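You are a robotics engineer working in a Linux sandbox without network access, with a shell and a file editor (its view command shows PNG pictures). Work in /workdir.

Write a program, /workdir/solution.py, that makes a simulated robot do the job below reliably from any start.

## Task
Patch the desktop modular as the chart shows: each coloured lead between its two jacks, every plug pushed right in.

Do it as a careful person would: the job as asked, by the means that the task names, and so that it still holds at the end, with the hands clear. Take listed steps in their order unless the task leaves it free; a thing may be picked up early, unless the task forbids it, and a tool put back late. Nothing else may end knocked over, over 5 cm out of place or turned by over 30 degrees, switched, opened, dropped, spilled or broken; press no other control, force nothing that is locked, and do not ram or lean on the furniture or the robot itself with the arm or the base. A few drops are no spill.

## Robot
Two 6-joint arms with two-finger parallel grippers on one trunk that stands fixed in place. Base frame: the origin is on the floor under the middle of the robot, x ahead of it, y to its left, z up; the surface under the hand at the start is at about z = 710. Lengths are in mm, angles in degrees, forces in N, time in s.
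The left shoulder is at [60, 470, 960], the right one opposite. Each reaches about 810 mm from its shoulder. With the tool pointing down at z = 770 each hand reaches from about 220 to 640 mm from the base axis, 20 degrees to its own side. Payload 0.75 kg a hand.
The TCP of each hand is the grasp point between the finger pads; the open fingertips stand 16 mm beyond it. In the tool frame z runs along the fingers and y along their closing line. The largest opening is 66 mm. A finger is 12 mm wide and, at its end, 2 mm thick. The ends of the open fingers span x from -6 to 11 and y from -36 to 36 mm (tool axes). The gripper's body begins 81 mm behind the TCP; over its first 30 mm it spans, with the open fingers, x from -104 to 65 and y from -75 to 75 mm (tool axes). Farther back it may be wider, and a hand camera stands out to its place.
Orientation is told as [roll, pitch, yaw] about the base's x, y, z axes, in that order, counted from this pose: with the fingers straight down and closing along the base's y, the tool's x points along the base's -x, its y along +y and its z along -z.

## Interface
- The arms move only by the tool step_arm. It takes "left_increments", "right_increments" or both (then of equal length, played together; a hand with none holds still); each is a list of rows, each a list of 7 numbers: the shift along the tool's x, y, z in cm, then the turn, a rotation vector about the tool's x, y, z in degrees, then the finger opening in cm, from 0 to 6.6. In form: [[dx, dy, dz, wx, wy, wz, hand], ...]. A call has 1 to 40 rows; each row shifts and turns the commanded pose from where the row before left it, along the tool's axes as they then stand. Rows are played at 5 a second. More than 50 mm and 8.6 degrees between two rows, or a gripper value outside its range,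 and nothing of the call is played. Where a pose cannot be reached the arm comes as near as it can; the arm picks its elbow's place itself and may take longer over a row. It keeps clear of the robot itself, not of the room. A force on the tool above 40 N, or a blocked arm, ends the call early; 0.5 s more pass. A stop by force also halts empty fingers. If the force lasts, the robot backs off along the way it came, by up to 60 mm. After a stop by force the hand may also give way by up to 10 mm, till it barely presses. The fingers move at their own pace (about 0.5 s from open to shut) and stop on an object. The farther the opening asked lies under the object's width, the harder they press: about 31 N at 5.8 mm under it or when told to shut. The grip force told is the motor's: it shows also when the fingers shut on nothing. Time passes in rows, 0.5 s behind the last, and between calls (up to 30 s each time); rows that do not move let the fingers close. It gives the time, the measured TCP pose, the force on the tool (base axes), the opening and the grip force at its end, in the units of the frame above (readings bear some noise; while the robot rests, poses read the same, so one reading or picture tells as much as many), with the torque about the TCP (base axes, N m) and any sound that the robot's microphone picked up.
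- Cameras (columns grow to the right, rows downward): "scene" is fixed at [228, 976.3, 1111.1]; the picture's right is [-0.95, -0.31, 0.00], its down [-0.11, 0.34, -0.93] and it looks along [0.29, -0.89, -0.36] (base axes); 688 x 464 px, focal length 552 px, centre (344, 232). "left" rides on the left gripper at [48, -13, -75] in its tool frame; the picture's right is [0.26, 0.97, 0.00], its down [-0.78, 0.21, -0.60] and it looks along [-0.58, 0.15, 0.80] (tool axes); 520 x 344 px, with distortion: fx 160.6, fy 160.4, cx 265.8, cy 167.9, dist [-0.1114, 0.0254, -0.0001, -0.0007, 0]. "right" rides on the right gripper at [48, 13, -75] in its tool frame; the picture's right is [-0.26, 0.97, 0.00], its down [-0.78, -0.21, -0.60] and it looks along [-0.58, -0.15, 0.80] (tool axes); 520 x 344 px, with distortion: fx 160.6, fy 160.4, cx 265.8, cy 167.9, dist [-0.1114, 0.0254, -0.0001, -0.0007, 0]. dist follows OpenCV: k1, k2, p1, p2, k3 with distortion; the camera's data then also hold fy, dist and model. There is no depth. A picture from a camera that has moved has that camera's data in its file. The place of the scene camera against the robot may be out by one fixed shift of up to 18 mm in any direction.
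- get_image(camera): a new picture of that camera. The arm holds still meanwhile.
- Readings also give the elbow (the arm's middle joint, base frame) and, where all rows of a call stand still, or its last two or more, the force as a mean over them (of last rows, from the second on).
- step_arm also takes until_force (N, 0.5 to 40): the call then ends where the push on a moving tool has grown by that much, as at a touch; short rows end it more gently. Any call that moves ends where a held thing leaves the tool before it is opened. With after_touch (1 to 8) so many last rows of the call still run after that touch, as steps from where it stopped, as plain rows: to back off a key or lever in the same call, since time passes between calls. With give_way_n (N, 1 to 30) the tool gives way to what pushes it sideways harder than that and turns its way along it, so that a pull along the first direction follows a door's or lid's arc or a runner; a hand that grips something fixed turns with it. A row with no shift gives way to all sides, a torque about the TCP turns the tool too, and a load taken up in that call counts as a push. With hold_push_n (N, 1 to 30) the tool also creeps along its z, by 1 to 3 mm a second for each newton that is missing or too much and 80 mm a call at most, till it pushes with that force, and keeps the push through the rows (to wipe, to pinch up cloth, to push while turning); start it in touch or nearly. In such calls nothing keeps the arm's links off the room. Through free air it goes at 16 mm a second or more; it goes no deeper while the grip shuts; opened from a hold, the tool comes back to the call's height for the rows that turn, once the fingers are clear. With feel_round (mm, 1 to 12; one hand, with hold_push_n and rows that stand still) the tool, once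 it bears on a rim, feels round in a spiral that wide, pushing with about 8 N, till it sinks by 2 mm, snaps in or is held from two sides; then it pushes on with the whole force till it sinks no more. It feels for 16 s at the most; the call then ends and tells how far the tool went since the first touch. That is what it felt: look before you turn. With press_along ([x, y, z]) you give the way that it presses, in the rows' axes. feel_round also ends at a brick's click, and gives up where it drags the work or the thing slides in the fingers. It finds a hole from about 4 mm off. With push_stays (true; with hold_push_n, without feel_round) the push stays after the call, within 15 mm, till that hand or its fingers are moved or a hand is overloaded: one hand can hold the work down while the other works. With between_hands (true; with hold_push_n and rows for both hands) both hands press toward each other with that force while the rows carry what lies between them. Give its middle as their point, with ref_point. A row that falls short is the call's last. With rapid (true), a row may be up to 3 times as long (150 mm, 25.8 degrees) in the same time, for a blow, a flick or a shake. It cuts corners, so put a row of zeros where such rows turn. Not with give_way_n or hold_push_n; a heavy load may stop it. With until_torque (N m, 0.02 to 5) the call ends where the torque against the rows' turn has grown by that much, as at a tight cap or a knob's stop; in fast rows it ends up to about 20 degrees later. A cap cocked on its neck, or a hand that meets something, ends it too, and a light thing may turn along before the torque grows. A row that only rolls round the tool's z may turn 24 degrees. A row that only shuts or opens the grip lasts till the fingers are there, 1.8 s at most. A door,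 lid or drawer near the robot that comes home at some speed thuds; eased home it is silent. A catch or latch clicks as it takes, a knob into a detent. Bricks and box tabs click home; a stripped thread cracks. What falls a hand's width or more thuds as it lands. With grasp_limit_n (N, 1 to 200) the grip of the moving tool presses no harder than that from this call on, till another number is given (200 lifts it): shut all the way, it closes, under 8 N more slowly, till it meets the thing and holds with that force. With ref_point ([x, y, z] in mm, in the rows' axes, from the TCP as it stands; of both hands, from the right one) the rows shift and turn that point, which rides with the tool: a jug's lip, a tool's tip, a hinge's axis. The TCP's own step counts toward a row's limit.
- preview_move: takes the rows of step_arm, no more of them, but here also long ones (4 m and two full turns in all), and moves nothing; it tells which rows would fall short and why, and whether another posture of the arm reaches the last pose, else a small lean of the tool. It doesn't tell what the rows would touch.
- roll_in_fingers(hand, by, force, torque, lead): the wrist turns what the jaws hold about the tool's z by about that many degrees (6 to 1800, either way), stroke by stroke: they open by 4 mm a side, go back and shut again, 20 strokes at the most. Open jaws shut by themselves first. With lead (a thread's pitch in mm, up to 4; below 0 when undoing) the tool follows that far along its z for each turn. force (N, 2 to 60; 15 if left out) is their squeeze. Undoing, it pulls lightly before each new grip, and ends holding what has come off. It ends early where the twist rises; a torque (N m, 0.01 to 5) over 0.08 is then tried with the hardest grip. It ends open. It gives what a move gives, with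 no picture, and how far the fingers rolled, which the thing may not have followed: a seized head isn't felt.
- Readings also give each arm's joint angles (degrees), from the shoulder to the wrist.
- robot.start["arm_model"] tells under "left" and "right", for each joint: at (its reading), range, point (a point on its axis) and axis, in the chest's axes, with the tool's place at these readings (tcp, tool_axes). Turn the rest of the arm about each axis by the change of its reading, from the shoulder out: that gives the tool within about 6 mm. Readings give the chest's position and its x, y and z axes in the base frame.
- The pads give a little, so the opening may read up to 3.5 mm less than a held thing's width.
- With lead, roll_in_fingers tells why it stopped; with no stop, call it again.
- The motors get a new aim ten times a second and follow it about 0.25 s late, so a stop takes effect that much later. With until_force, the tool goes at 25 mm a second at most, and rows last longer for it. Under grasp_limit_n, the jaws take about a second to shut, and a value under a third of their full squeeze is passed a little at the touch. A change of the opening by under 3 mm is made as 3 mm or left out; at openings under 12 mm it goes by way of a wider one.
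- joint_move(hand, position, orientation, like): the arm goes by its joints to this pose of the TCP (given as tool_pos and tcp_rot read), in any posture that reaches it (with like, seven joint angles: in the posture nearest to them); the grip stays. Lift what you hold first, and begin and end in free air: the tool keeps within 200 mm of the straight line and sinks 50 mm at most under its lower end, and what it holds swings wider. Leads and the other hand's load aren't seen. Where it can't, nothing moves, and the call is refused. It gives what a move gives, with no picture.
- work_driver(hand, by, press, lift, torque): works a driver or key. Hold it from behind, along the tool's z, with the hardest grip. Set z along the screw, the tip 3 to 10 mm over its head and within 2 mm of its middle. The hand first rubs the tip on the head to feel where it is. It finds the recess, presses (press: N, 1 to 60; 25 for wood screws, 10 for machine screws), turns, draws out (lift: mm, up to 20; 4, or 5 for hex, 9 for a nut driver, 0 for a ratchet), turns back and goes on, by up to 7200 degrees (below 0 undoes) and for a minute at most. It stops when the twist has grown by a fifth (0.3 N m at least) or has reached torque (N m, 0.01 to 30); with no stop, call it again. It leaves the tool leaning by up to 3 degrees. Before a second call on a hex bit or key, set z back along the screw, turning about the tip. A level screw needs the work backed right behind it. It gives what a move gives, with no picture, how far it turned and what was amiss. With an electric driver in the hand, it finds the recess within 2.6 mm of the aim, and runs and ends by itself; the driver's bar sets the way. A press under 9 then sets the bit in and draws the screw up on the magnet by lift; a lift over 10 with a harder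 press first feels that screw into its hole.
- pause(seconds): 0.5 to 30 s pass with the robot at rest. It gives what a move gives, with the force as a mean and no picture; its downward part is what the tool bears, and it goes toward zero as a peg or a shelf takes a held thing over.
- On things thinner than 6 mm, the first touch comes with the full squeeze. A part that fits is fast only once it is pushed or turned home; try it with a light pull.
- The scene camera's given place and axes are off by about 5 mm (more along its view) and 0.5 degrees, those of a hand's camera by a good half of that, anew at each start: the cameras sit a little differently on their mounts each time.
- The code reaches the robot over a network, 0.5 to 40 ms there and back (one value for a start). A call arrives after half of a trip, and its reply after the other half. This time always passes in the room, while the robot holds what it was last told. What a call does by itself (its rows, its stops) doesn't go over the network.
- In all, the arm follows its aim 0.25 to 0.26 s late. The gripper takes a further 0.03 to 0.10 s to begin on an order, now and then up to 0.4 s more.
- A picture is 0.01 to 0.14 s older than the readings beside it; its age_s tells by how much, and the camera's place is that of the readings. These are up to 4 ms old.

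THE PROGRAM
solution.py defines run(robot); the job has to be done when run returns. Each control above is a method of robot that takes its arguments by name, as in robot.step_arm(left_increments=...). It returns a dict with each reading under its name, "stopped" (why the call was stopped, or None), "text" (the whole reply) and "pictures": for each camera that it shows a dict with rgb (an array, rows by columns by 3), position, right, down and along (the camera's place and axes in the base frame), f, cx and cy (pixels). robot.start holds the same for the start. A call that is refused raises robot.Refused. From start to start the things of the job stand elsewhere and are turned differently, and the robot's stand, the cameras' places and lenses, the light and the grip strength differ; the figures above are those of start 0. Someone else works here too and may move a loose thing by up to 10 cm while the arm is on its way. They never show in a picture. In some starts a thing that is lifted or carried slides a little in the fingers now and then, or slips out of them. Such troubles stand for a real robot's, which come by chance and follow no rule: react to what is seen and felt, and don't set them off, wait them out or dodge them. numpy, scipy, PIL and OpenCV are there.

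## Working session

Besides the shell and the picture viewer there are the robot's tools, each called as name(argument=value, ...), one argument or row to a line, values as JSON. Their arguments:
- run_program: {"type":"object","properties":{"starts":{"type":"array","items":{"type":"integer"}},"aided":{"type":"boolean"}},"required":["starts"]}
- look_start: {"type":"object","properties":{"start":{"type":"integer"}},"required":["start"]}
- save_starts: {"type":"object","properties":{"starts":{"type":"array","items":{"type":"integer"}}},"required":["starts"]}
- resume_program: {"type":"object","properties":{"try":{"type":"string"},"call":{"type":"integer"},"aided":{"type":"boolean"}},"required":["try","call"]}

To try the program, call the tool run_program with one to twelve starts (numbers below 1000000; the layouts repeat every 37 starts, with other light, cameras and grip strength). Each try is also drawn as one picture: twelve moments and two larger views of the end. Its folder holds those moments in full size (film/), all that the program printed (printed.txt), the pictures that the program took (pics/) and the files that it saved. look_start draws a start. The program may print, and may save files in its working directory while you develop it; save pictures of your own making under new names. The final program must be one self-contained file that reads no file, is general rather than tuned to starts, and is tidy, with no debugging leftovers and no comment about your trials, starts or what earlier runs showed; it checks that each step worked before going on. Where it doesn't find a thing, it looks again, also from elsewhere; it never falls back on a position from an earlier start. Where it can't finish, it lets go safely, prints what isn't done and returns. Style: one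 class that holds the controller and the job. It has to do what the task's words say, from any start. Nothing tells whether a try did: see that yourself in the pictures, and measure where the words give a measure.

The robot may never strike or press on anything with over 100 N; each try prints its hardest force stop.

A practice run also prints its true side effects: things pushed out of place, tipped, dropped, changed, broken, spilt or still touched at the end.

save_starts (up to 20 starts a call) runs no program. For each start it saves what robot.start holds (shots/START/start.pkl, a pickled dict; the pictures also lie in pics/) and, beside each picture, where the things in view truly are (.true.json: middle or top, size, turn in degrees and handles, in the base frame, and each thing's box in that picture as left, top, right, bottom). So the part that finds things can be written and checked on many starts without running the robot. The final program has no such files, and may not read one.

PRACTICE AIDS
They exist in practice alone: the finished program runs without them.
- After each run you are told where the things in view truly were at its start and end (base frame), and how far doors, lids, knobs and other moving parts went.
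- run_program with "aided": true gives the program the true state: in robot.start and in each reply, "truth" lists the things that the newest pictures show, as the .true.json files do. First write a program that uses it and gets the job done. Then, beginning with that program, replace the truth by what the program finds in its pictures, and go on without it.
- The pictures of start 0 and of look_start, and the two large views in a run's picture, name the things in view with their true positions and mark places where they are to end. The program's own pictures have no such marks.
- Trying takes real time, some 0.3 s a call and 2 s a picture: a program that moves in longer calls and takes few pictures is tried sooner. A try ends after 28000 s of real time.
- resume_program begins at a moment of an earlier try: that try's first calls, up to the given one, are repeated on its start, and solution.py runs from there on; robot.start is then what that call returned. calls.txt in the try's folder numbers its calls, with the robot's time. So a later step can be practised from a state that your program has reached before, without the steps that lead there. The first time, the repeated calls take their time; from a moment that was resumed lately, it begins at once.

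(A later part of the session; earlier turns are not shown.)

View /workdir/v.png

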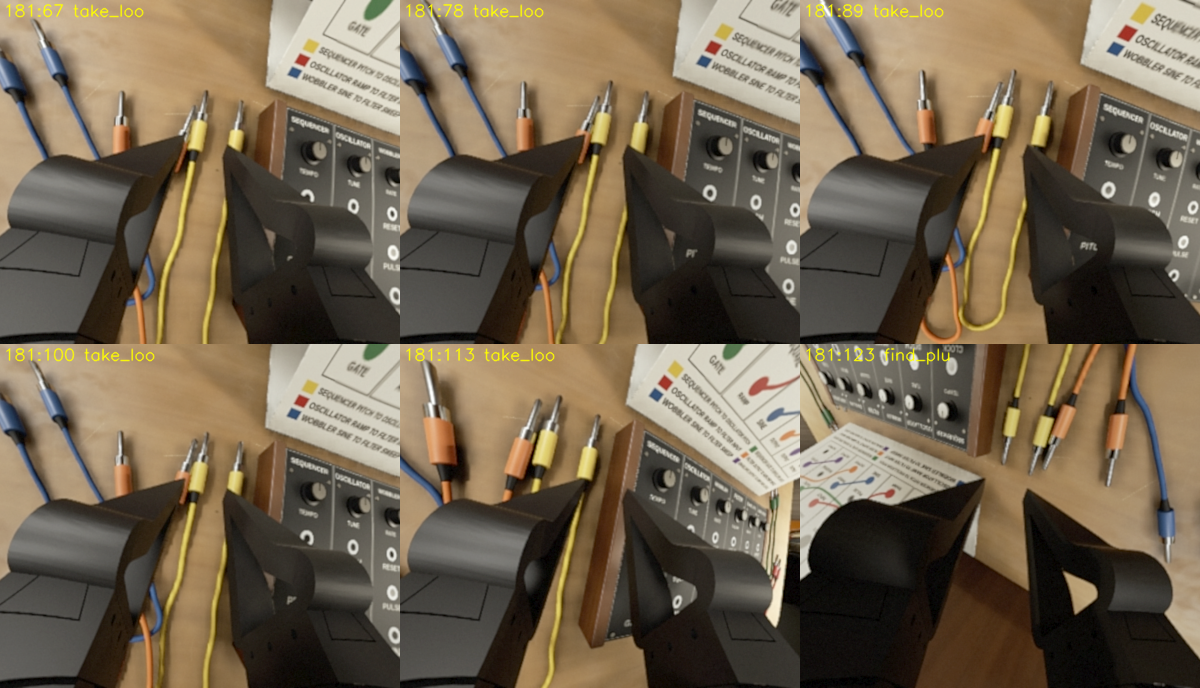

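```bash
cd /workdir && ls && cat dev_cfg.py && cat mk.sh && wc -l src/*.py
```

```text
a.txt
b.txt
base.py
cal_006_start10.pkl
cal_006_start47.pkl
cam.py
common.py
dev10.py
dev_all.py
dev_cfg.py
dev_h1.py
dev_hoist.py
dev_many.py
dev_push.py
dev_state.py
dev_survey.py
dev_wrap.py
dev_x.py
dl.py
e10.py
e11.py
e11b.py
e11c.py
e14.py
e14b.py
e14c.py
e14d.py
ed.py
exp1.py
exp2.py
exp3.py
exp4.py
exp5.py
exp6.py
hole.pkl
job.py
kin.py
kin_.py
lg.py
lg.sh
lg2.sh
lg3.py
mk.sh
mkres.py
montage.py
ms0.pkl
ms1.pkl
pics
pinch.pkl
pnp.pkl
rings.py
runs
shots
solution.py
src
src_ctx10
src_ctx11
src_ctx13
src_ctx3
src_ctx4
src_ctx5
src_ctx6
src_ctx7
src_ctx9
src_run036
start0
t_a.py
t_bad.py
t_cab.py
t_cal.py
t_cal2.py
t_cal3.py
t_calls.py
t_ch.py
t_ch2.py
t_ch3.py
t_chart.py
t_col.py
t_cross.py
t_cue.py
t_det.py
t_dim.py
t_ent.py
t_f.py
t_fp.py
t_fric.py
t_fric2.py
t_fric3.py
t_fric4.py
t_fric5.py
t_fric6.py
t_h2.py
t_hold.py
t_hold2.py
t_hole.py
t_hov.py
t_hov2.py
t_k.py
t_k2.py
t_k3.py
t_k4.py
t_lag.py
t_land.py
t_lev.py
t_lo.py
t_many.py
t_map.py
t_model.py
t_ms.py
t_ms2.py
t_or.py
t_ord.py
t_pinch.py
t_pinch2.py
t_plan.py
t_pnp.py
t_pnp2.py
t_po.py
t_push.py
t_recal.py
t_reg.py
t_reg2.py
t_rep.py
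t_ring.py
t_riv.py
t_roll.py
t_sc.py
t_seen.py
t_show.py
t_snap.py
t_st.py
t_stiff.py
t_sw.py
t_tau.py
t_teth.py
t_time.py
t_tint.py
t_tint2.py
t_tint3.py
t_tr.py
t_v.py
t_vote.py
t_w.py
t_worst.py
t_z.py
v
v.png
LIMIT = 7200; FINALE = True; MOVES = 60
#!/bin/bash
cd /workdir; cat src/*.py > job.py
if [ -n "$1" ]; then cat job.py dev_wrap.py "$@" > solution.py; else cp job.py solution.py; fi
python3 -c "import solution"
   314 src/10_head.py
   195 src/20_vision.py
   573 src/30_class.py
   227 src/40_plugs.py
   291 src/50_plan.py
   592 src/60_job.py
  2192 total
```

```bash
cd /workdir && cat src/10_head.py src/20_vision.py
```

```text
"""Patch a desktop modular as its chart shows, with two arms and their hand cameras.

Lengths are in mm, angles in degrees, forces in N, all in the robot's base frame.
A pose is a pair (position, matrix whose columns are the axes).
A jack is a pair (column from the left, row from the back).
"""
import collections
import functools
import itertools
import warnings
from types import SimpleNamespace

import cv2
import numpy as np
from scipy import ndimage
from scipy.optimize import least_squares
from scipy.spatial.transform import Rotation

HANDS = ("left", "right")
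SIDE = {"left": 1, "right": -1}
OTHER = {"left": "right", "right": "left"}
UP = np.array([0.0, 0.0, 1.0])
TIME_LIMIT = 6000.0

# The arms. The left one is the mirror image of the right one.
SHOULDER = np.array([60.0, -470.0, 960.0])
UPPER_ARM = np.array([59.55, 0.0, 300.0])
FOREARM, HAND_LENGTH = 300.0, 199.7
JOINT_RANGE = np.array([[-175, 175], [-104, 70], [2, 178], [-175, 175], [-105, 126], [-175, 175]], float)
MIRROR = np.diag([1.0, -1.0, 1.0])
FLANGE = np.array([[0.0, 0.0, 1.0], [0.0, 1.0, 0.0], [-1.0, 0.0, 0.0]])
TOOL_DOWN = np.diag([-1.0, 1.0, -1.0])
WIDE_OPEN = 66.0
# How far a motor's aim has to lead its joint to bear the weight, and how much more to overcome friction.
WEIGHT_LAG = np.array([0.0, -1.15, -0.4, 0.0, 0.0, 0.0])
FRICTION_LAG = np.array([0.15, 0.88, 0.38, 0.24, 0.26, 0.15])
# The motors act like springs, in N m for each degree that a joint lags.
STIFFNESS = np.array([1.0, 4.8, 4.2, 1.3, 1.9, 1.0])
# Likely size of an arm's errors: six joint offsets, then the shift and the turn of its camera.
ERROR_SIZE = np.array([1.2, 1.0, 1.0, 2.5, 2.0, 2.5, 3, 3, 4, 0.3, 0.3, 0.3])

# The modular, in its own frame: the origin lies on the panel amid the jacks.
JACKS = [(column, row) for column in range(6) for row in range(3)]
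JACK_PLACES = np.array([[(1 - row) * 42.0, (2.5 - column) * 62.0, 0.0] for column, row in JACKS])
KNOB_PLACES = np.array([[90.0, (2.5 - column) * 62.0, 0.0] for column in range(6)])
BEFORE_JACKS = KNOB_PLACES * [0, 1, 1] - [84, 0, 0]
CASE_LOW, CASE_HIGH = np.array([-72.0, -202.0, -60.0]), np.array([127.0, 202.0, 3.0])
PANEL_LOW, PANEL_HIGH = np.array([-70.0, -187.0]), np.array([124.0, 187.0])
CASE_HEIGHT = 34.0
DESK_Z = 710.0
STAND_LOW, STAND_HIGH = np.array([-400.0, -750.0, 0.0]), np.array([200.0, 750.0, 835.0])
DESK_LOW, DESK_HIGH = np.array([270.0, -700.0]), np.array([810.0, 700.0])


def turn(vector):
    """Matrix of a rotation vector."""
    return cv2.Rodrigues(np.radians(np.asarray(vector, float)))[0]


def turn_vector(matrix):
    return Rotation.from_matrix(matrix).as_rotvec(degrees=True)


def about_x(angle):
    return turn([angle, 0, 0])


def about_y(angle):
    return turn([0, angle, 0])


def about_z(angle):
    return turn([0, 0, angle])


def unit(vector):
    vector = np.asarray(vector, float)
    return vector / np.maximum(np.linalg.norm(vector, axis=-1, keepdims=True), 1e-9)


def length(vector):
    return np.linalg.norm(vector, axis=-1)


def heading(vector):
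    return np.degrees(np.arctan2(vector[1], vector[0]))


def wrap(angle):
    return (angle + 180) % 360 - 180


def swing(start, end):
    """The smallest rotation that takes one direction to another."""
    axis = np.cross(unit(start), unit(end))
    return turn(unit(axis) * np.degrees(np.arctan2(length(axis), unit(start) @ unit(end))))


def arm_frames(hand, joints):
    """Elbow, wrist, TCP and tool axes at six joint angles."""
    axes = about_z(joints[0]) @ about_y(joints[1])
    elbow = SHOULDER + axes @ UPPER_ARM
    axes = axes @ about_y(joints[2] - 90)
    wrist = elbow + FOREARM * axes[:, 0]
    axes = axes @ about_x(joints[3]) @ about_y(joints[4]) @ about_x(joints[5]) @ FLANGE
    tcp = wrist + HAND_LENGTH * axes[:, 2]
    if hand == "left":
        return MIRROR @ elbow, MIRROR @ wrist, MIRROR @ tcp, MIRROR @ axes @ MIRROR
    return elbow, wrist, tcp, axes


def forward(hand, joints):
    return arm_frames(hand, joints)[2:]


def inverse(hand, position, axes, spare_reach=6.0, spare_angle=5.0):
    """The postures that reach a pose, with something to spare."""
    if hand == "left":
        position, axes = MIRROR @ position, MIRROR @ axes @ MIRROR
    wrist = position - HAND_LENGTH * axes[:, 2] - SHOULDER
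    span, upper = length(wrist), length(UPPER_ARM)
    if not 120 < span < upper + FOREARM - spare_reach:
        return []
    rise = np.degrees(np.arcsin(wrist[2] / span))
    at_shoulder = np.degrees(np.arccos((upper ** 2 + span ** 2 - FOREARM ** 2) / (2 * upper * span)))
    at_wrist = np.degrees(np.arccos((FOREARM ** 2 + span ** 2 - upper ** 2) / (2 * FOREARM * span)))
    waist = heading(wrist)
    shoulder = 90 - rise - at_shoulder - np.degrees(np.arctan2(UPPER_ARM[0], UPPER_ARM[2]))
    elbow = 90 - rise + at_wrist - shoulder
    rest = (about_z(waist) @ about_y(shoulder + elbow - 90)).T @ axes @ FLANGE.T
    bend = np.degrees(np.arccos(np.clip(rest[0, 0], -1, 1)))
    first = np.degrees(np.arctan2(rest[1, 0], -rest[2, 0]))
    last = np.degrees(np.arctan2(rest[0, 1], rest[0, 2]))
    postures = [np.array([waist, shoulder, elbow, first, bend, last]),
                np.array([waist, shoulder, elbow, wrap(first + 180), -bend, wrap(last + 180)])]
    return [q for q in postures
            if np.all(q > JOINT_RANGE[:, 0] + spare_angle) and np.all(q < JOINT_RANGE[:, 1] - spare_angle)]


def posed(hand, joints, position, axes):
    """The posture with a pose, next to a posture that nearly has it."""
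    joints = np.array(joints, float)

    def offset(pose, origin):
        return np.concatenate([pose[0] - origin[0], 170 * cv2.Rodrigues(pose[1] @ origin[1].T)[0][:, 0]])

    for _ in range(3):
        now = forward(hand, joints)
        slopes = 10 * np.column_stack([offset(forward(hand, joints + change), now) for change in 0.1 * np.eye(6)])
        joints += np.linalg.solve(slopes.T @ slopes + 0.05 * np.eye(6), slopes.T @ offset((position, axes), now))
    return joints


def tool_point(hand, joints, point):
    tcp, axes = forward(hand, joints)
    return tcp + axes @ point


def lead_per_newton(hand, joints, point):
    """How far each motor's aim has to lead for a point of the tool to push with 1 N along each base axis."""
    slopes = [tool_point(hand, joints + change, point) - tool_point(hand, joints - change, point) for change in np.eye(6) / 2]
    return np.degrees(slopes) / 1000 / STIFFNESS[:, None]


def placed(hand, joints, position, point=(0, 0, 0), tolerance=1.0):
    """The posture with the same wrist angles that brings a point of the tool nearest to a position."""
    joints = np.array(joints, float)
    for _ in range(8):
        now = tool_point(hand, joints, point)
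        if length(position - now) < tolerance:
            break
        slopes = np.column_stack([tool_point(hand, joints + change, point) - now for change in np.eye(6)[:3]])
        joints[:3] += np.clip(np.linalg.solve(slopes.T @ slopes + 0.1 * np.eye(3), slopes.T @ (position - now)), -15, 15)
        joints[:3] = np.clip(joints[:3], [-170, -95, 22], [170, 65, 170])
    return joints


def rows_needed(start, end, stride, twist):
    """How many rows of a length and an angle lie between two poses."""
    return max(length(end[0] - start[0]) / stride, length(turn_vector(start[1].T @ end[1])) / twist)


def paced(hand, way, stride):
    """Postures along a way, evenly spaced and at most a stride apart."""
    poses = [forward(hand, joints) for joints in way]
    marks = np.cumsum([0] + [1e-6 + rows_needed(*pair, stride, 7) for pair in zip(poses, poses[1:])])
    stops = np.linspace(0, marks[-1], int(marks[-1]) + 2)
    return np.column_stack([np.interp(stops, marks, angles) for angles in np.transpose(way)])


def finger_section(opening, z):
    """Corners of the cut through one finger at a depth z along the tool."""
    back = np.clip((16 - z) / 64, 0, 1)
    xs = (-6 - 16 * back, 7 + 21 * back)
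    ys = (opening / 2, opening / 2 + 2.5 + 22 * back)
    return np.array([[x, y, z] for x in xs for y in ys])


def block(xs, ys, zs):
    return np.array(list(itertools.product(xs, ys, zs)), float)


@functools.lru_cache
def finger_points(opening):
    corners = np.concatenate([finger_section(opening, z) for z in range(16, -70, -7)])
    one = np.concatenate([corners, corners * [0, 1, 1]])
    return np.concatenate([one, one @ MIRROR])


BODY_POINTS = np.concatenate([
    block((-28, 0, 27), np.arange(-50, 51, 10), (-68, -79, -90)),
    block((-17, 0, 17), (-75, -63, 63, 75), (-68, -79, -90)),
    block((-100, -88, -74, -60), (-21, -7, 7, 21), (-96,)),
    block((-104, -82, -60), (-21, -7, 7, 21), (-108, -120, -132)),
    block((45, 55, 65), (-24, -12, 0, 12, 24), (-74, -85, -95)),
    block((-35, 0, 35), (-35, 0, 35), (-115, -140, -170, -200, -225))])


def box_distance(points, low, high):
    """Signed distance of points from a box."""
    out = np.maximum(low - points, points - high)
    return length(np.maximum(out, 0)) + np.minimum(out.max(-1), 0)


def post_distance(points, feet, radius, height):
    """Signed distance of points from the nearest of some upright posts."""
    offset = points[:, None] - feet
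    out = np.stack([length(offset[..., :2]) - radius, offset[..., 2] - height], -1)
    return (length(np.maximum(out, 0)) + np.minimum(out.max(-1), 0)).min(1)


def camera_place(hand):
    return np.array([48.0, -13.0 * SIDE[hand], -74.5])


def project(view, points):
    """Pixels of points; those outside the camera's field land far off the picture."""
    local = (np.asarray(points, float) - view.position) @ view.axes
    depth = np.maximum(local[..., 2], 1e-3)
    x, y = np.clip(local[..., 0] / depth, -4, 4), np.clip(local[..., 1] / depth, -4, 4)
    r2 = x * x + y * y
    k1, k2, p1, p2, k3 = view.distortion
    radial = 1 + r2 * (k1 + r2 * (k2 + r2 * k3))
    u = x * radial + 2 * p1 * x * y + p2 * (r2 + 2 * x * x)
    v = y * radial + 2 * p2 * x * y + p1 * (r2 + 2 * y * y)
    return np.stack([u, v], -1) * view.focal + view.centre


def rays(view, pixels):
    matrix = np.array([[view.focal[0], 0, view.centre[0]], [0, view.focal[1], view.centre[1]], [0, 0, 1]])
    flat = cv2.undistortPointsIter(np.asarray(pixels, float).reshape(-1, 1, 2), matrix, view.distortion,
                                   None, None, (3, 40, 1e-6)).reshape(-1, 2)
    return unit(np.column_stack([flat, np.ones(len(flat))]) @ view.axes.T)


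def pick_up(image, pixels):
    """Values of an image at a list or table of pixels; zero off the picture."""
    table = pixels.astype(np.float32).reshape(-1, pixels.shape[-2], 2)
    values = cv2.remap(image, table, None, cv2.INTER_LINEAR)
    return values.reshape(pixels.shape[:-1] + image.shape[2:])


def level_grid(low, high, z, pitch=1.0):
    x, y = np.meshgrid(np.arange(low[0], high[0], pitch), np.arange(low[1], high[1], pitch), indexing="ij")
    return np.stack([x, y, np.full_like(x, z)], -1)


def shifted(image, down, right):
    return cv2.warpAffine(image, np.float32([[1, 0, -right], [0, 1, -down]]), image.shape[1::-1],
                          borderMode=cv2.BORDER_REPLICATE)


def find_rings(view, low, high, z):
    """Places of the bright jack rings that a picture shows in a level rectangle."""
    grid = level_grid(low, high, z)
    pixels = project(view, grid)
    bright = cv2.GaussianBlur(np.log(pick_up(view.rgb, pixels).mean(-1) + 25), (0, 0), 0.8)
    contrast = np.sort([shifted(bright, 5.5 * c, 5.5 * s) - shifted(bright, 10.5 * c, 10.5 * s)
                        for c, s in ((np.cos(a), np.sin(a)) for a in np.arange(12) * np.pi / 6)], axis=0)
    mean = contrast.mean(0)
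    free = ndimage.minimum_filter(pick_up(view.free, pixels), 21, mode="constant") > 0.99
    peaks = free & (mean == ndimage.maximum_filter(mean, 9)) & (contrast[:4].mean(0) > 0.22)
    places = []
    for i, j in zip(*np.nonzero(peaks)):
        offset = [0.5 * (a - c) / min(a - 2 * b + c, -1e-6) for a, b, c in (mean[i - 1:i + 2, j], mean[i, j - 1:j + 2])]
        places.append(grid[i, j] + [*offset, 0])
    return np.array(places).reshape(-1, 3)


def match_grid(expected, bare, seen, reach):
    """Pair expected points with seen ones, allowing for a shift within reach, some skew and some perspective.

    Nothing should be seen at the bare points. Gives the indices into both lists and the shift of the middle.
    """
    points = np.concatenate([expected, bare])
    wanted = np.arange(len(points)) < len(expected)
    x, y = (points - expected.mean(0)).T / 100
    basis, restraint = np.column_stack([x ** 0, x, y, x * y, y * y]), np.diag([1e-6, 0.05, 0.05, 0.5, 0.5])
    offsets = seen[None] - points[:, None]
    best, result = 0, ([], [], np.zeros(2))
    for anchor, index in zip(*np.nonzero(length(offsets[wanted]) <= reach)):
        field = np.tile(offsets[anchor, index], (len(points), 1))
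        for radius, limit in ((70, 16), (140, 12), (200, 11), (400, 9), (400, 5)) if reach > 10 else ((400, 3),):
            misses = length(offsets - field[:, None])
            near = wanted & (misses.min(1) < limit) & (length(points - points[anchor]) < radius)
            warp = np.linalg.solve(basis[near].T @ basis[near] + restraint, basis[near].T @ offsets[near, misses.argmin(1)[near]])
            field = basis @ warp
        left = length(offsets - field[:, None]).min(1)
        score = (np.sum(1 - np.minimum(left[near] / 5, 1) ** 2) - np.sum(left[~wanted] < 10)
                 - length(warp[0]) / reach - np.sum(warp[1:] ** 2) / 600)
        if score > best:
            best, result = score, (np.nonzero(near)[0], misses.argmin(1)[near], warp[0])
    return result


# The chart leans back on its stand and draws the panel at full size. In its own frame
# x runs up the sheet from the desk, y to the left and z out of the sheet.
CHART_LEAN = 30.0
CHART_DOTS = np.concatenate([JACK_PLACES, KNOB_PLACES * [0.955, 1, 1]]) * 0.99 + [140, 0, 0]
CHART_LOW, CHART_HIGH = np.array([0.0, -211.0, -200.0]), np.array([304.0, 211.0, 0.0])

# Colours as (log red - log green, log blue - log green) against white.
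COLOURS = {"yellow": (0.12, -0.64), "orange": (0.49, -0.45), "red": (0.66, -0.12),
           "purple": (0.27, 0.46), "blue": (-0.24, 0.36), "green": (-0.36, -0.35)}
WOOD = np.array([0.26, -0.38])

# A plug, along its axis from its middle toward its tip.
PLUG_BACK, BARREL_BACK, BARREL_MIDDLE, PLUG_TIP = -41.0, -29.0, -13.5, 40.0
BARREL_RADIUS = 7.0
GRIP_AT = -19.0
PLUG_OPENING = 26.0
FINGERTIP = np.array([7.0, 0.0, 16.0])
PLUG_POINTS = np.arange(-40, 41, 10.0)
# How deep the tip is in a jack when the plug just stands in it, and when it is home.
STANDING, HOME = 12.0, 30.0
# How far apart a lead's plugs may be, and how near its loose end is dragged when the other end goes to a jack.
LEAD_SPAN, LEAD_DRAG = 275.0, 210.0
# The way of a hand that sets a hanging lead down, from the place where its free end is to land.
HOIST_WAY = np.array([[80, 0, 500], [75, 0, 420], [10, 5, 340], [-80, 15, 260], [-160, 20, 190]], float)
# From where the fingers come, in turn, to sweep a cable from under a plug.
SWEEP_SIDES = (160, 225, 125, 190)
# The score from which a loose plug in a picture is beyond doubt.
CLEAR_PLUG = 1.1
# The merit of a grasp or an approach with nothing in its way.
FULL_MERIT = 1.6


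def tint(rgb):
    logs = np.log(rgb + 10)
    return np.stack([logs[..., 0] - logs[..., 1], logs[..., 2] - logs[..., 1]], -1)


def colour_map(tints, colour, wood=None):
    """From 0 to 1, how much tints are a lead's colour rather than another's, grey or wood."""
    wanted = np.array(COLOURS[colour])
    rivals = [np.array(value) for name, value in COLOURS.items() if name != colour] + [np.zeros(2)]
    ramps = [1.2 * ((tints - rival) @ (wanted - rival)) / np.sum((wanted - rival) ** 2) for rival in rivals]
    for rival in () if wood is None else (wood, 1.4 * wood):
        gap = max(length(wanted - rival), 0.15)
        ramps.append(((tints - rival) @ unit(wanted - rival) - 0.015) / (gap * np.clip(2 * gap, 0.55, 0.85)))
    return np.clip(np.min(ramps, axis=0), 0, 1).astype(np.float32)


def plug_template():
    """Sample points on and beside a plug, as (along, across, toward the camera), and their groups."""
    def on(along, radius, across):
        return [(s, x * radius, radius * np.sqrt(1 - x * x)) for s in along for x in across]

    def beside(along, across):
        return [(s, x * side, 0) for s in along for x in across for side in (-1, 1)]

    barrel, shaft = np.linspace(-27.5, 0.5, 8), np.linspace(15, 38, 6)
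    groups = {"barrel": on(barrel, 7, (-0.8, -0.4, 0, 0.4, 0.8)), "by barrel": beside(barrel, (8.5, 11)),
              "relief": on((-39, -36, -33, -31), 4, (-0.5, 0, 0.5)), "by relief": beside((-39, -36), (6.5, 9)),
              "cable": on((-44, -48, -52), 2.5, (-0.4, 0.4)), "by cable": beside((-46, -51), (5.5,)),
              "collar": on((4, 7, 10), 5, (-0.6, 0, 0.6)),
              "shaft": on(shaft, 3.2, (-0.5, 0, 0.5)), "by shaft": beside(shaft, (5.5, 7.5)) + on((43, 46), 2, (-0.5, 0.5))}
    members = np.repeat(np.eye(len(groups)), [len(group) for group in groups.values()], axis=0)
    return list(groups), np.concatenate(list(groups.values())), members / members.sum(0)


PARTS, TEMPLATE, PART_MEANS = plug_template()


def plug_outline():
    """Pairs of points just inside and just outside a plug's edges, with the weights of their paint and their metal."""
    pairs = []
    for along, radius, weights in ((np.linspace(-9, 0, 5), 7.0, (0.2, 0)), ((4.5, 7, 9.5), 5.7, (0, 0.1)),
                                   (np.linspace(18, 36, 7), 2.9, (0, 0.2))):
        pairs += [((s, side * (radius - 0.9), 0), (s, side * (radius + 0.9), 0), np.array(weights) / 2 / len(along))
                  for s in along for side in (-1, 1)]
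    for x in np.linspace(-0.6, 0.6, 5):
        rim = 7 * x, 7 * np.sqrt(1 - x * x)
        pairs += [((0.9, *rim), (2.7, *rim), (0.25 / 5, 0)), ((38.6 - x * x, 2.2 * x, 2.4), (41.0 - x * x, 2.2 * x, 2.4), (0, 0.25 / 5))]
    return [np.array(column, float) for column in zip(*pairs)]


INSIDE, OUTSIDE, EDGE_WEIGHTS = plug_outline()
PAINTED = np.array([(s, x, np.sqrt(49 - x * x)) for s in np.linspace(-27, 0.5, 12) for x in (-3.5, 0, 3.5)])
UNPAINTED = np.array([(s, x, 6) for s in (4, 6, 8) for x in (-3, 0, 3)] + [(s, 0, 1) for s in (-38, -40)]
                     + [(s, x, 0) for s in (-9, -4) for x in (-8.5, 8.5)], float)
METAL = np.array([(s, x, 2.5) for s in np.linspace(6, 38, 17) for x in (-1, 1)])
BEYOND = np.array([(s, x, 2.5) for s in np.linspace(41.5, 50, 5) for x in (-1, 1)])


def on_plugs(view, centres, axes, points):
    """Pixels of points given as (along, across, toward the camera), for many plug poses."""
    across = unit(np.cross(axes, centres - view.position))
    return project(view, centres[:, None] + points @ np.stack([axes, across, np.cross(axes, across)], 1))


def near_plug_evidence(view, centres, axes):
    """For a plug close to the camera and above wood: how well its paint, its metal and its outline are seen."""
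    painted, unpainted, metal, beyond = (pick_up(view.cues, on_plugs(view, centres, axes, points)).mean(1)
                                         for points in (PAINTED, UNPAINTED, METAL, BEYOND))
    inside, outside = (pick_up(view.contrasts, on_plugs(view, centres, axes, points)) for points in (INSIDE, OUTSIDE))
    return (painted[:, 1] - unpainted[:, 1], metal[:, 2] - 0.5 * beyond[:, 2],
            np.sum(np.tanh(1.5 * (inside - outside)) * EDGE_WEIGHTS, axis=(1, 2)))


def sample_plug(view, centres, axes):
    """For many plug poses: by part, how much of it is in sight and the mean of each of the picture's cues."""
    values = pick_up(view.cues, on_plugs(view, centres, axes, TEMPLATE))
    sight = values[..., 0] @ PART_MEANS
    means = [(values[..., k] * values[..., 0]) @ PART_MEANS / (sight + 1e-3) for k in range(1, values.shape[-1])]
    return [dict(zip(PARTS, table.T)) for table in [sight] + means]


def loose_plug_evidence(view, centres, axes):
    """How well a picture shows a painted barrel, a dark relief and a bare shaft, and how much of them it sees."""
    sight, paint, grey, light = sample_plug(view, centres, axes)

    def seen(*parts):
        return np.minimum(2.5 * np.min([sight[part] for part in parts], axis=0), 1)

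    barrel = paint["barrel"] - 0.8 * paint["by barrel"] - 0.4 * paint["collar"] - 0.3 * paint["shaft"]
    darker = 0.6 * light["barrel"] + 0.4 * np.minimum(light["by relief"], light["barrel"] + 0.4) - light["relief"]
    relief = np.tanh(darker / 0.6) + 0.6 * paint["cable"] - 0.9 * paint["by cable"] - 0.3 * paint["relief"]
    metal = (0.35 * grey["collar"] + 0.65 * grey["shaft"] - grey["by shaft"]
             + 0.5 * grey["by shaft"] * np.tanh((light["shaft"] - light["by shaft"]) / 0.4))
    return (barrel * seen("barrel", "by barrel"), relief * seen("barrel", "relief", "by relief"),
            metal * seen("collar", "shaft", "by shaft"), seen("barrel", "by barrel"))


def loose_plug_score(views, centres, axes):
    barrel, relief, metal, seen = np.sum([loose_plug_evidence(view, centres, axes) for view in views], axis=0)
    return (barrel + 0.4 * relief + 0.5 * metal) / np.maximum(seen, 0.5 * len(views) + 0.5)


def has_colour(view, centre, axis):
    """Whether a barrel in a picture has the colour that is looked for, rather than another lead's."""
    pixels = on_plugs(view, centre[None], axis[None], PAINTED)[0]
    paints = {colour: colour_map(pick_up(view.tints, pixels), colour) @ pick_up(view.free, pixels) for colour in COLOURS}
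    return 0.85 * paints.pop(view.colour) > max(paints.values())


def distinct(plugs):
    """Loose plugs, the clearest first, without any that are there twice."""
    plugs = sorted(plugs, key=lambda plug: -plug.score)
    return [plug for k, plug in enumerate(plugs) if all(length(plug.middle - other.middle) > 11 for other in plugs[:k])]


def climb(score, start, spread, rounds=7, tries=160):
    """Maximise a score of many parameter sets by sampling ever closer around the best."""
    draws = np.random.default_rng(0).standard_normal((rounds, tries, len(start)))
    draws[:, 0] = 0
    best, spread = np.array(start, float), np.array(spread, float)
    for draw in draws:
        values = best + draw * spread
        scores = score(values)
        leaders = values[np.argsort(-scores)[:tries // 10]]
        best, spread = leaders[:4].mean(0), 0.35 * spread + 0.65 * leaders.std(0)
    return best, float(score(best[None])[0])


def direction(yaw, pitch):
    yaw, pitch = np.radians(yaw), np.radians(pitch)
    return np.stack([np.cos(yaw) * np.cos(pitch), np.sin(yaw) * np.cos(pitch), np.sin(pitch) + 0 * yaw], -1)


# Sideways forces, in a narrowing spiral, that free a plug which sticks in its jack.
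ROCKING = np.linspace(5, 0.5, 14)[:, None] * direction(50.0 * np.arange(14), 0.0)


def hold_axes(axis, outward, tilt):
    """Tool axes for holding a plug from the outward side, with the hand leaning toward its cable by a tilt."""
    sin, cos = np.sin(np.radians(tilt)), np.cos(np.radians(tilt))
    x, z = cos * axis + sin * outward, sin * axis - cos * outward
    return np.column_stack([x, np.cross(z, x), z])


def hold_at(centre, axis):
    """How a plug with about this centre and axis in the tool's frame lies between the fingers."""
    tilt = np.degrees(np.arctan2(axis[2], axis[0]))
    centre, axis = centre * [1, 0, 1], direction(0.0, tilt)
    return SimpleNamespace(pad=centre + GRIP_AT * axis, axis=axis, centre=centre, values=np.array([tilt, 0.0, 0, 0, 0]),
                           paint=1.0, edges=1.0)


def make_hold(tilt, standing):
    """How a plug is to lie in the tool's frame when it is taken off the desk, or out of a jack."""
    reach = 8.0 if standing else 16 - (6.5 - 6 * np.sin(np.radians(abs(tilt)))) / np.cos(np.radians(tilt))
    axis = direction(0.0, tilt)
    return hold_at(reach * UP - GRIP_AT * axis, axis)


def is_firm(hold):
    """Whether a hold is good enough to put the plug in a jack with."""
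    return 8 < hold.values[0] < 64 and -11 < hold.values[1] < 7 and hold.paint > 0.2 and hold.edges > 0.5
```

```bash
cd /workdir && sed -n 1,300p src/30_class.py
```

```text
class GiveUp(Exception):
    """A step could not be done."""


class Patcher:
    """Controller of both arms, and the job."""

    def __init__(self, robot):
        self.robot = robot
        self.sounds = []
        self.halted = False
        self.jolts = self.jolts_checked = 0
        self.hardest_push = self.snag_twist = 0.0
        self.take(robot.start)
        self.command = {}
        self.lags = {hand: np.array([WEIGHT_LAG - FRICTION_LAG, WEIGHT_LAG + FRICTION_LAG]) for hand in HANDS}
        self.grip = {hand: WIDE_OPEN for hand in HANDS}
        self.errors = {hand: np.zeros(12) for hand in HANDS}
        self.panel = np.array([410.0, 0.0, DESK_Z + CASE_HEIGHT, 0.0])
        self.ring_views = []
        self.chart = None
        self.white = {}
        self.held = {hand: None for hand in HANDS}
        self.parked = set()
        self.snagged = set()
        self.wiring = {}
        self.in_work = None
        self.standing = {}
        self.depths = {}
        self.missed = collections.Counter()
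        self.signs = collections.Counter()
        self.snapped = set()
        self.last_seen = {}
        self.landed = {}
        self.entangled = set()
        self.failed_picks = collections.defaultdict(list)
        self.setbacks = collections.Counter()

    # ---- Where the arms are

    def read_pose(self, hand):
        axes = Rotation.from_euler("xyz", self.reading[hand + "_tcp_rot"], degrees=True).as_matrix() @ TOOL_DOWN
        return np.array(self.reading[hand + "_tool_pos"], float), axes

    def take(self, reply):
        """Keep a reply. The joint angles are refined by the pose, which is read more finely."""
        self.reading = reply
        self.read_joints = {hand: posed(hand, np.delete(reply[hand + "_joint angles"], 2), *self.read_pose(hand))
                            for hand in HANDS}
        if reply.get("heard"):
            self.sounds.append(str(reply["heard"]))
            self.jolts += "pop" in self.sounds[-1]

    def joints(self, hand):
        return self.read_joints[hand] + self.errors[hand][:6]

    @staticmethod
    def corrected(hand, joints, offsets, position, axes):
        """A pose on the hand as read, moved to where the joint offsets put it."""
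        read_tcp, read_axes = forward(hand, joints)
        true_tcp, true_axes = forward(hand, joints + offsets)
        change = true_axes @ read_axes.T
        return true_tcp + change @ (position - read_tcp), change @ axes

    def pose(self, hand):
        return forward(hand, self.joints(hand))

    def point_of(self, hand, point):
        return tool_point(hand, self.joints(hand), point)

    def force(self, hand):
        return np.array(self.reading[hand + "_ft_force"], float)

    def opening(self, hand):
        return self.reading[hand + "_opening"]

    # ---- What stands in their way

    def to_panel(self, points):
        return (points - self.panel[:3]) @ about_z(self.panel[3])

    def from_panel(self, points):
        return points @ about_z(self.panel[3]).T + self.panel[:3]

    def jack_place(self, jack):
        return self.from_panel(JACK_PLACES[JACKS.index(jack)])

    def desk_z(self):
        return self.panel[2] - CASE_HEIGHT

    def chart_frame(self, x, y, yaw):
        return np.array([x, y, self.desk_z()]), about_z(yaw) @ about_y(CHART_LEAN - 90)

    def chart_distance(self, points):
        origin, axes = self.chart_frame(*(self.chart or (max(self.panel[0] + 140, 580), self.panel[1], 0)))
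        spare = np.array([0, 0 if self.chart else 60, 0])
        return box_distance((points - origin) @ axes, CHART_LOW - spare, CHART_HIGH + spare)

    def room_distance(self, points, but=None):
        """Distance of each point from the furniture, the modular, the chart and the plugs in all jacks but one."""
        local = self.to_panel(points)
        distances = [points[:, 2] - self.desk_z(), box_distance(points, STAND_LOW, STAND_HIGH), self.chart_distance(points),
                     box_distance(local, CASE_LOW, CASE_HIGH), post_distance(local, KNOB_PLACES, 13, 20),
                     self.plug_distance(points, but)]
        return np.min(distances, axis=0)

    def plug_distance(self, points, but=None, radius=BARREL_RADIUS, rise=0.0):
        """Distance of each point from the plugs in the jacks, or from a wider space for their cables."""
        jacks = [jack for jack in self.standing if jack != but]
        if not jacks:
            return np.full(len(points), 1000.0)
        heights = [PLUG_TIP - PLUG_BACK - self.depth_in(jack) + rise for jack in jacks]
        return post_distance(self.to_panel(points), JACK_PLACES[[JACKS.index(jack) for jack in jacks]], radius, heights)

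    def is_home(self, jack):
        """Whether the plug in a jack has snapped in easily, or there are two other signs that it is right in."""
        return jack in self.snapped or self.signs[jack] >= 2

    def depth_in(self, jack):
        return HOME if jack in self.snapped else self.depths[jack]

    def clearance(self, hand, joints):
        """How far a hand and what it holds are from everything else."""
        tcp, axes = forward(hand, joints)
        hold = self.held[hand]
        load = [hold.centre + PLUG_POINTS[:, None] * hold.axis] if hold else []
        points = np.concatenate([finger_points(self.grip[hand]), BODY_POINTS] + load)
        return self.room_distance(points @ axes.T + tcp).min()

    # ---- Moving

    def play(self, hand, poses, rest=0):
        """Move the commanded pose through some poses, a row for each; tell whether it went all the way."""
        self.parked.discard(hand)
        rows, (position, axes) = [], self.command[hand]
        for end in poses + poses[-1:] * rest:
            count = int(rows_needed((position, axes), end, 48, 8.2)) + 1
            twist = turn_vector(axes.T @ end[1]) / count
            for _ in range(count):
                rows.append(np.array([*(axes.T @ (end[0] - position) / count / 10), *twist, self.grip[hand] / 10]).tolist())
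                axes = axes @ turn(twist)
            position, axes = end
        for first in range(0, len(rows), 40):
            self.take(self.robot.step_arm(**{hand + "_increments": rows[first:first + 40]}))
            self.halted = bool(self.reading["stopped"])
            self.jolts += self.halted
            if self.halted or "out of reach" in self.reading["text"]:
                self.renew_command(hand)
                return False
        self.command[hand] = poses[-1]
        return True

    def renew_command(self, hand):
        """Make an arm hold where it is, so that its commanded pose is known."""
        if not self.swing_to(hand, self.joints(hand)):
            self.command[hand] = forward(hand, self.read_joints[hand] + self.lags[hand].mean(0))

    def set_grip(self, hand, opening, rest=2):
        self.grip[hand] = opening
        return self.play(hand, [self.command[hand]], rest)

    def lag(self, hand):
        return posed(hand, self.read_joints[hand], *self.command[hand]) - self.read_joints[hand]

    def strain(self, hand):
        """How far something holds the tool off its aim, beyond what weight and friction account for."""
        joints, lag = self.read_joints[hand], self.lag(hand)
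        excess = lag - np.clip(lag, WEIGHT_LAG - FRICTION_LAG, WEIGHT_LAG + FRICTION_LAG)
        return length(forward(hand, joints + excess)[0] - forward(hand, joints)[0])

    def go(self, hand, way, stride=35.0, rest=0):
        """Follow some postures at an even pace, aiming each motor ahead by what its joint lags."""
        way = paced(hand, [self.joints(hand), *way], stride) - self.errors[hand][:6]
        lag, aims = self.lag(hand), []
        for joints, change in zip(way[1:], np.diff(way, axis=0)):
            lag = np.where(np.abs(change) * (len(way) - 1) < 0.06, lag, np.choose(change > 0, self.lags[hand]))
            aims.append(forward(hand, joints + lag))
        return self.play(hand, aims, rest)

    def learn_lags(self, hand, before):
        """After a move through free air, note how far the three big joints lag when they turn down or up."""
        now, lags = self.read_joints[hand], self.lags[hand]
        lag, moved = self.lag(hand), np.abs(now - before) > 0.1
        up = np.where(moved, now > before, lag > lags.mean(0))
        miss = (lag - np.choose(up, lags)) * (moved | (lag < lags[0]) | (lag > lags[1])) * (np.arange(6) < 3)
        middle = np.clip(lags.mean(0) + 0.45 * miss, WEIGHT_LAG - 0.5 - FRICTION_LAG, WEIGHT_LAG + 0.5 + FRICTION_LAG)
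        half = np.clip((lags[1] - lags[0]) / 2 + np.where(up, 0.1, -0.1) * miss, 0.7 * FRICTION_LAG, 1.3 * FRICTION_LAG)
        self.lags[hand] = np.array([middle - half, middle + half])

    def shift(self, hand, *changes, stride=15.0, rest=0):
        """Move the tool in straight lines without turning it."""
        way, (position, axes) = [self.joints(hand)], self.pose(hand)
        for change in changes:
            count = int(length(change) / 15) + 1
            for _ in range(count):
                position = position + change / count
                way.append(posed(hand, way[-1], position, axes))
        return self.go(hand, way[1:], stride, rest)

    def relax(self, hand):
        """Stop pressing on anything."""
        return self.play(hand, [forward(hand, self.read_joints[hand] + self.lags[hand].mean(0))])

    def creep(self, hand, point, target, wrist=None, stride=8.0):
        """Move a point of the tool by the three big joints; the wrist, which moves in jerks, is left alone unless given."""
        goal = self.joints(hand)
        goal[3:] = goal[3:] if wrist is None else wrist
        return self.go(hand, [placed(hand, goal, target, point, 0.05)], stride)

    def guide(self, hand, point, target, wrist=None, tolerance=1.5):
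        """Bring a point of the tool to a target in free air."""
        for attempt in range(4):
            before = self.read_joints[hand]
            moved = self.creep(hand, point, target, None if attempt else wrist)
            if not moved or length(self.force(hand)) > 28 or self.strain(hand) > 16:
                self.relax(hand)
                return False
            self.learn_lags(hand, before)
            miss = length((target - self.point_of(hand, point)) * [1, 1, 0.5])
            if miss < tolerance:
                break
        return miss < tolerance + 3

    def lower(self, hand, point, aim, depths, lag):
        """Lower a point of the tool through some depths below an aim until it lags; gives the depth that it reached."""
        for depth in depths:
            now = self.point_of(hand, point)
            spot = aim if now[2] > aim[2] + 1 else now
            moved = self.creep(hand, point, np.array([*spot[:2], aim[2] - depth]), stride=3)
            reached = aim[2] - self.point_of(hand, point)[2]
            if not moved or depth - reached > lag:
                break
        return reached

    def pushing_aim(self, hand, point, goal, idle, down, side=(0, 0, 0)):
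        """The command with which a point of the tool, at a nearby posture, pushes down (or up) and to a side with given forces.

        A deeper aim alone would push outward as well. The joints that need not move keep their idle lag.
        """
        lead = lead_per_newton(hand, goal, point)
        sense = np.clip((goal - self.joints(hand) + lead @ side) / 0.1, -1, 1)
        sense[1] = np.copysign(1, down)
        lag = idle + np.abs(sense) * (np.choose(sense > 0, self.lags[hand]) - idle)
        return forward(hand, goal - self.errors[hand][:6] + lag + lead @ (side - down * UP))

    def wrist_for(self, hand, point, target, axes):
        """The wrist angles that the arm needs to have the tool's axes so when a point of it is at a target."""
        return posed(hand, self.joints(hand), target - axes @ point, axes)[3:]

    def swing_to(self, hand, joints):
        """Go to a nearby posture by the joints."""
        joints = joints - self.errors[hand][:6] + self.lags[hand].mean(0)
        position, axes = forward(hand, joints)
        with warnings.catch_warnings():
            warnings.simplefilter("ignore")
            angles = Rotation.from_matrix(axes @ TOOL_DOWN).as_euler("xyz", degrees=True)
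        try:
            self.take(self.robot.joint_move(hand=hand, position=position.tolist(), orientation=angles.tolist(),
                                            like=np.insert(joints, 2, 0).tolist()))
        except self.robot.Refused:
            return False
        self.command[hand] = self.read_pose(hand) if self.reading["stopped"] else (position, axes)
        return not self.reading["stopped"]

    def way_over(self, hand, start, goal, level, back):
        """Postures that take the TCP up to a level, straight across as the wrist turns evenly, and down."""
        ends = [forward(hand, joints)[0] for joints in (start, goal)]
        tops = [end + max(level - end[2], 0) * UP for end in ends]
        count = int(max(2, np.ceil(np.abs((goal - start) / [7, 7, 7, 14, 10, 18]).max())))
        return [placed(hand, start + (goal - start) * share,
                       tops[0] + (tops[1] - tops[0]) * share - [back * np.sin(np.pi * share), 0, 0])
                for share in np.linspace(0, 1, count + 1)]

    def follow(self, hand, way):
        """Follow some postures through free air. Where a cable may catch, go in stretches, and turn back if one does."""
        stride = 25 if self.held[hand] else 35
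        way = paced(hand, [self.joints(hand), *way], stride / 3)
        places = np.array([forward(hand, joints)[0] for joints in way])
        from_plugs = self.plug_distance(places[:1])[0] < 120
        done = 0
        while done < len(way) - 1:
            wary = self.held[hand] or from_plugs and length(places[done] - places[0]) < 250
            beyond = np.nonzero(length(places[done:-3] - places[done]) > (20 if hand in self.snagged else 70))[0]
            end = done + beyond[0] if wary and len(beyond) else len(way) - 1
            went = self.go(hand, way[done + 1:end + 1], stride, rest=2 * (end == len(way) - 1))
            if self.halted or wary and self.strain(hand) > 16:
                self.snagged.add(hand)
                self.jolts += 1
                self.snag_twist = np.array(self.reading[hand + "_ft_torque"]) @ self.pose(hand)[1][:, 2]
                self.go(hand, way[np.abs(way - self.joints(hand)).sum(1).argmin()::-1], stride)
                return False
            if not went:
                return False
            done = end
        return True

    def travel(self, hand, goal, margin=45.0):
        """Go to a posture through free air, by the lowest way that keeps a margin. A snagged plug is not carried off."""
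        for attempt in range(4):
```

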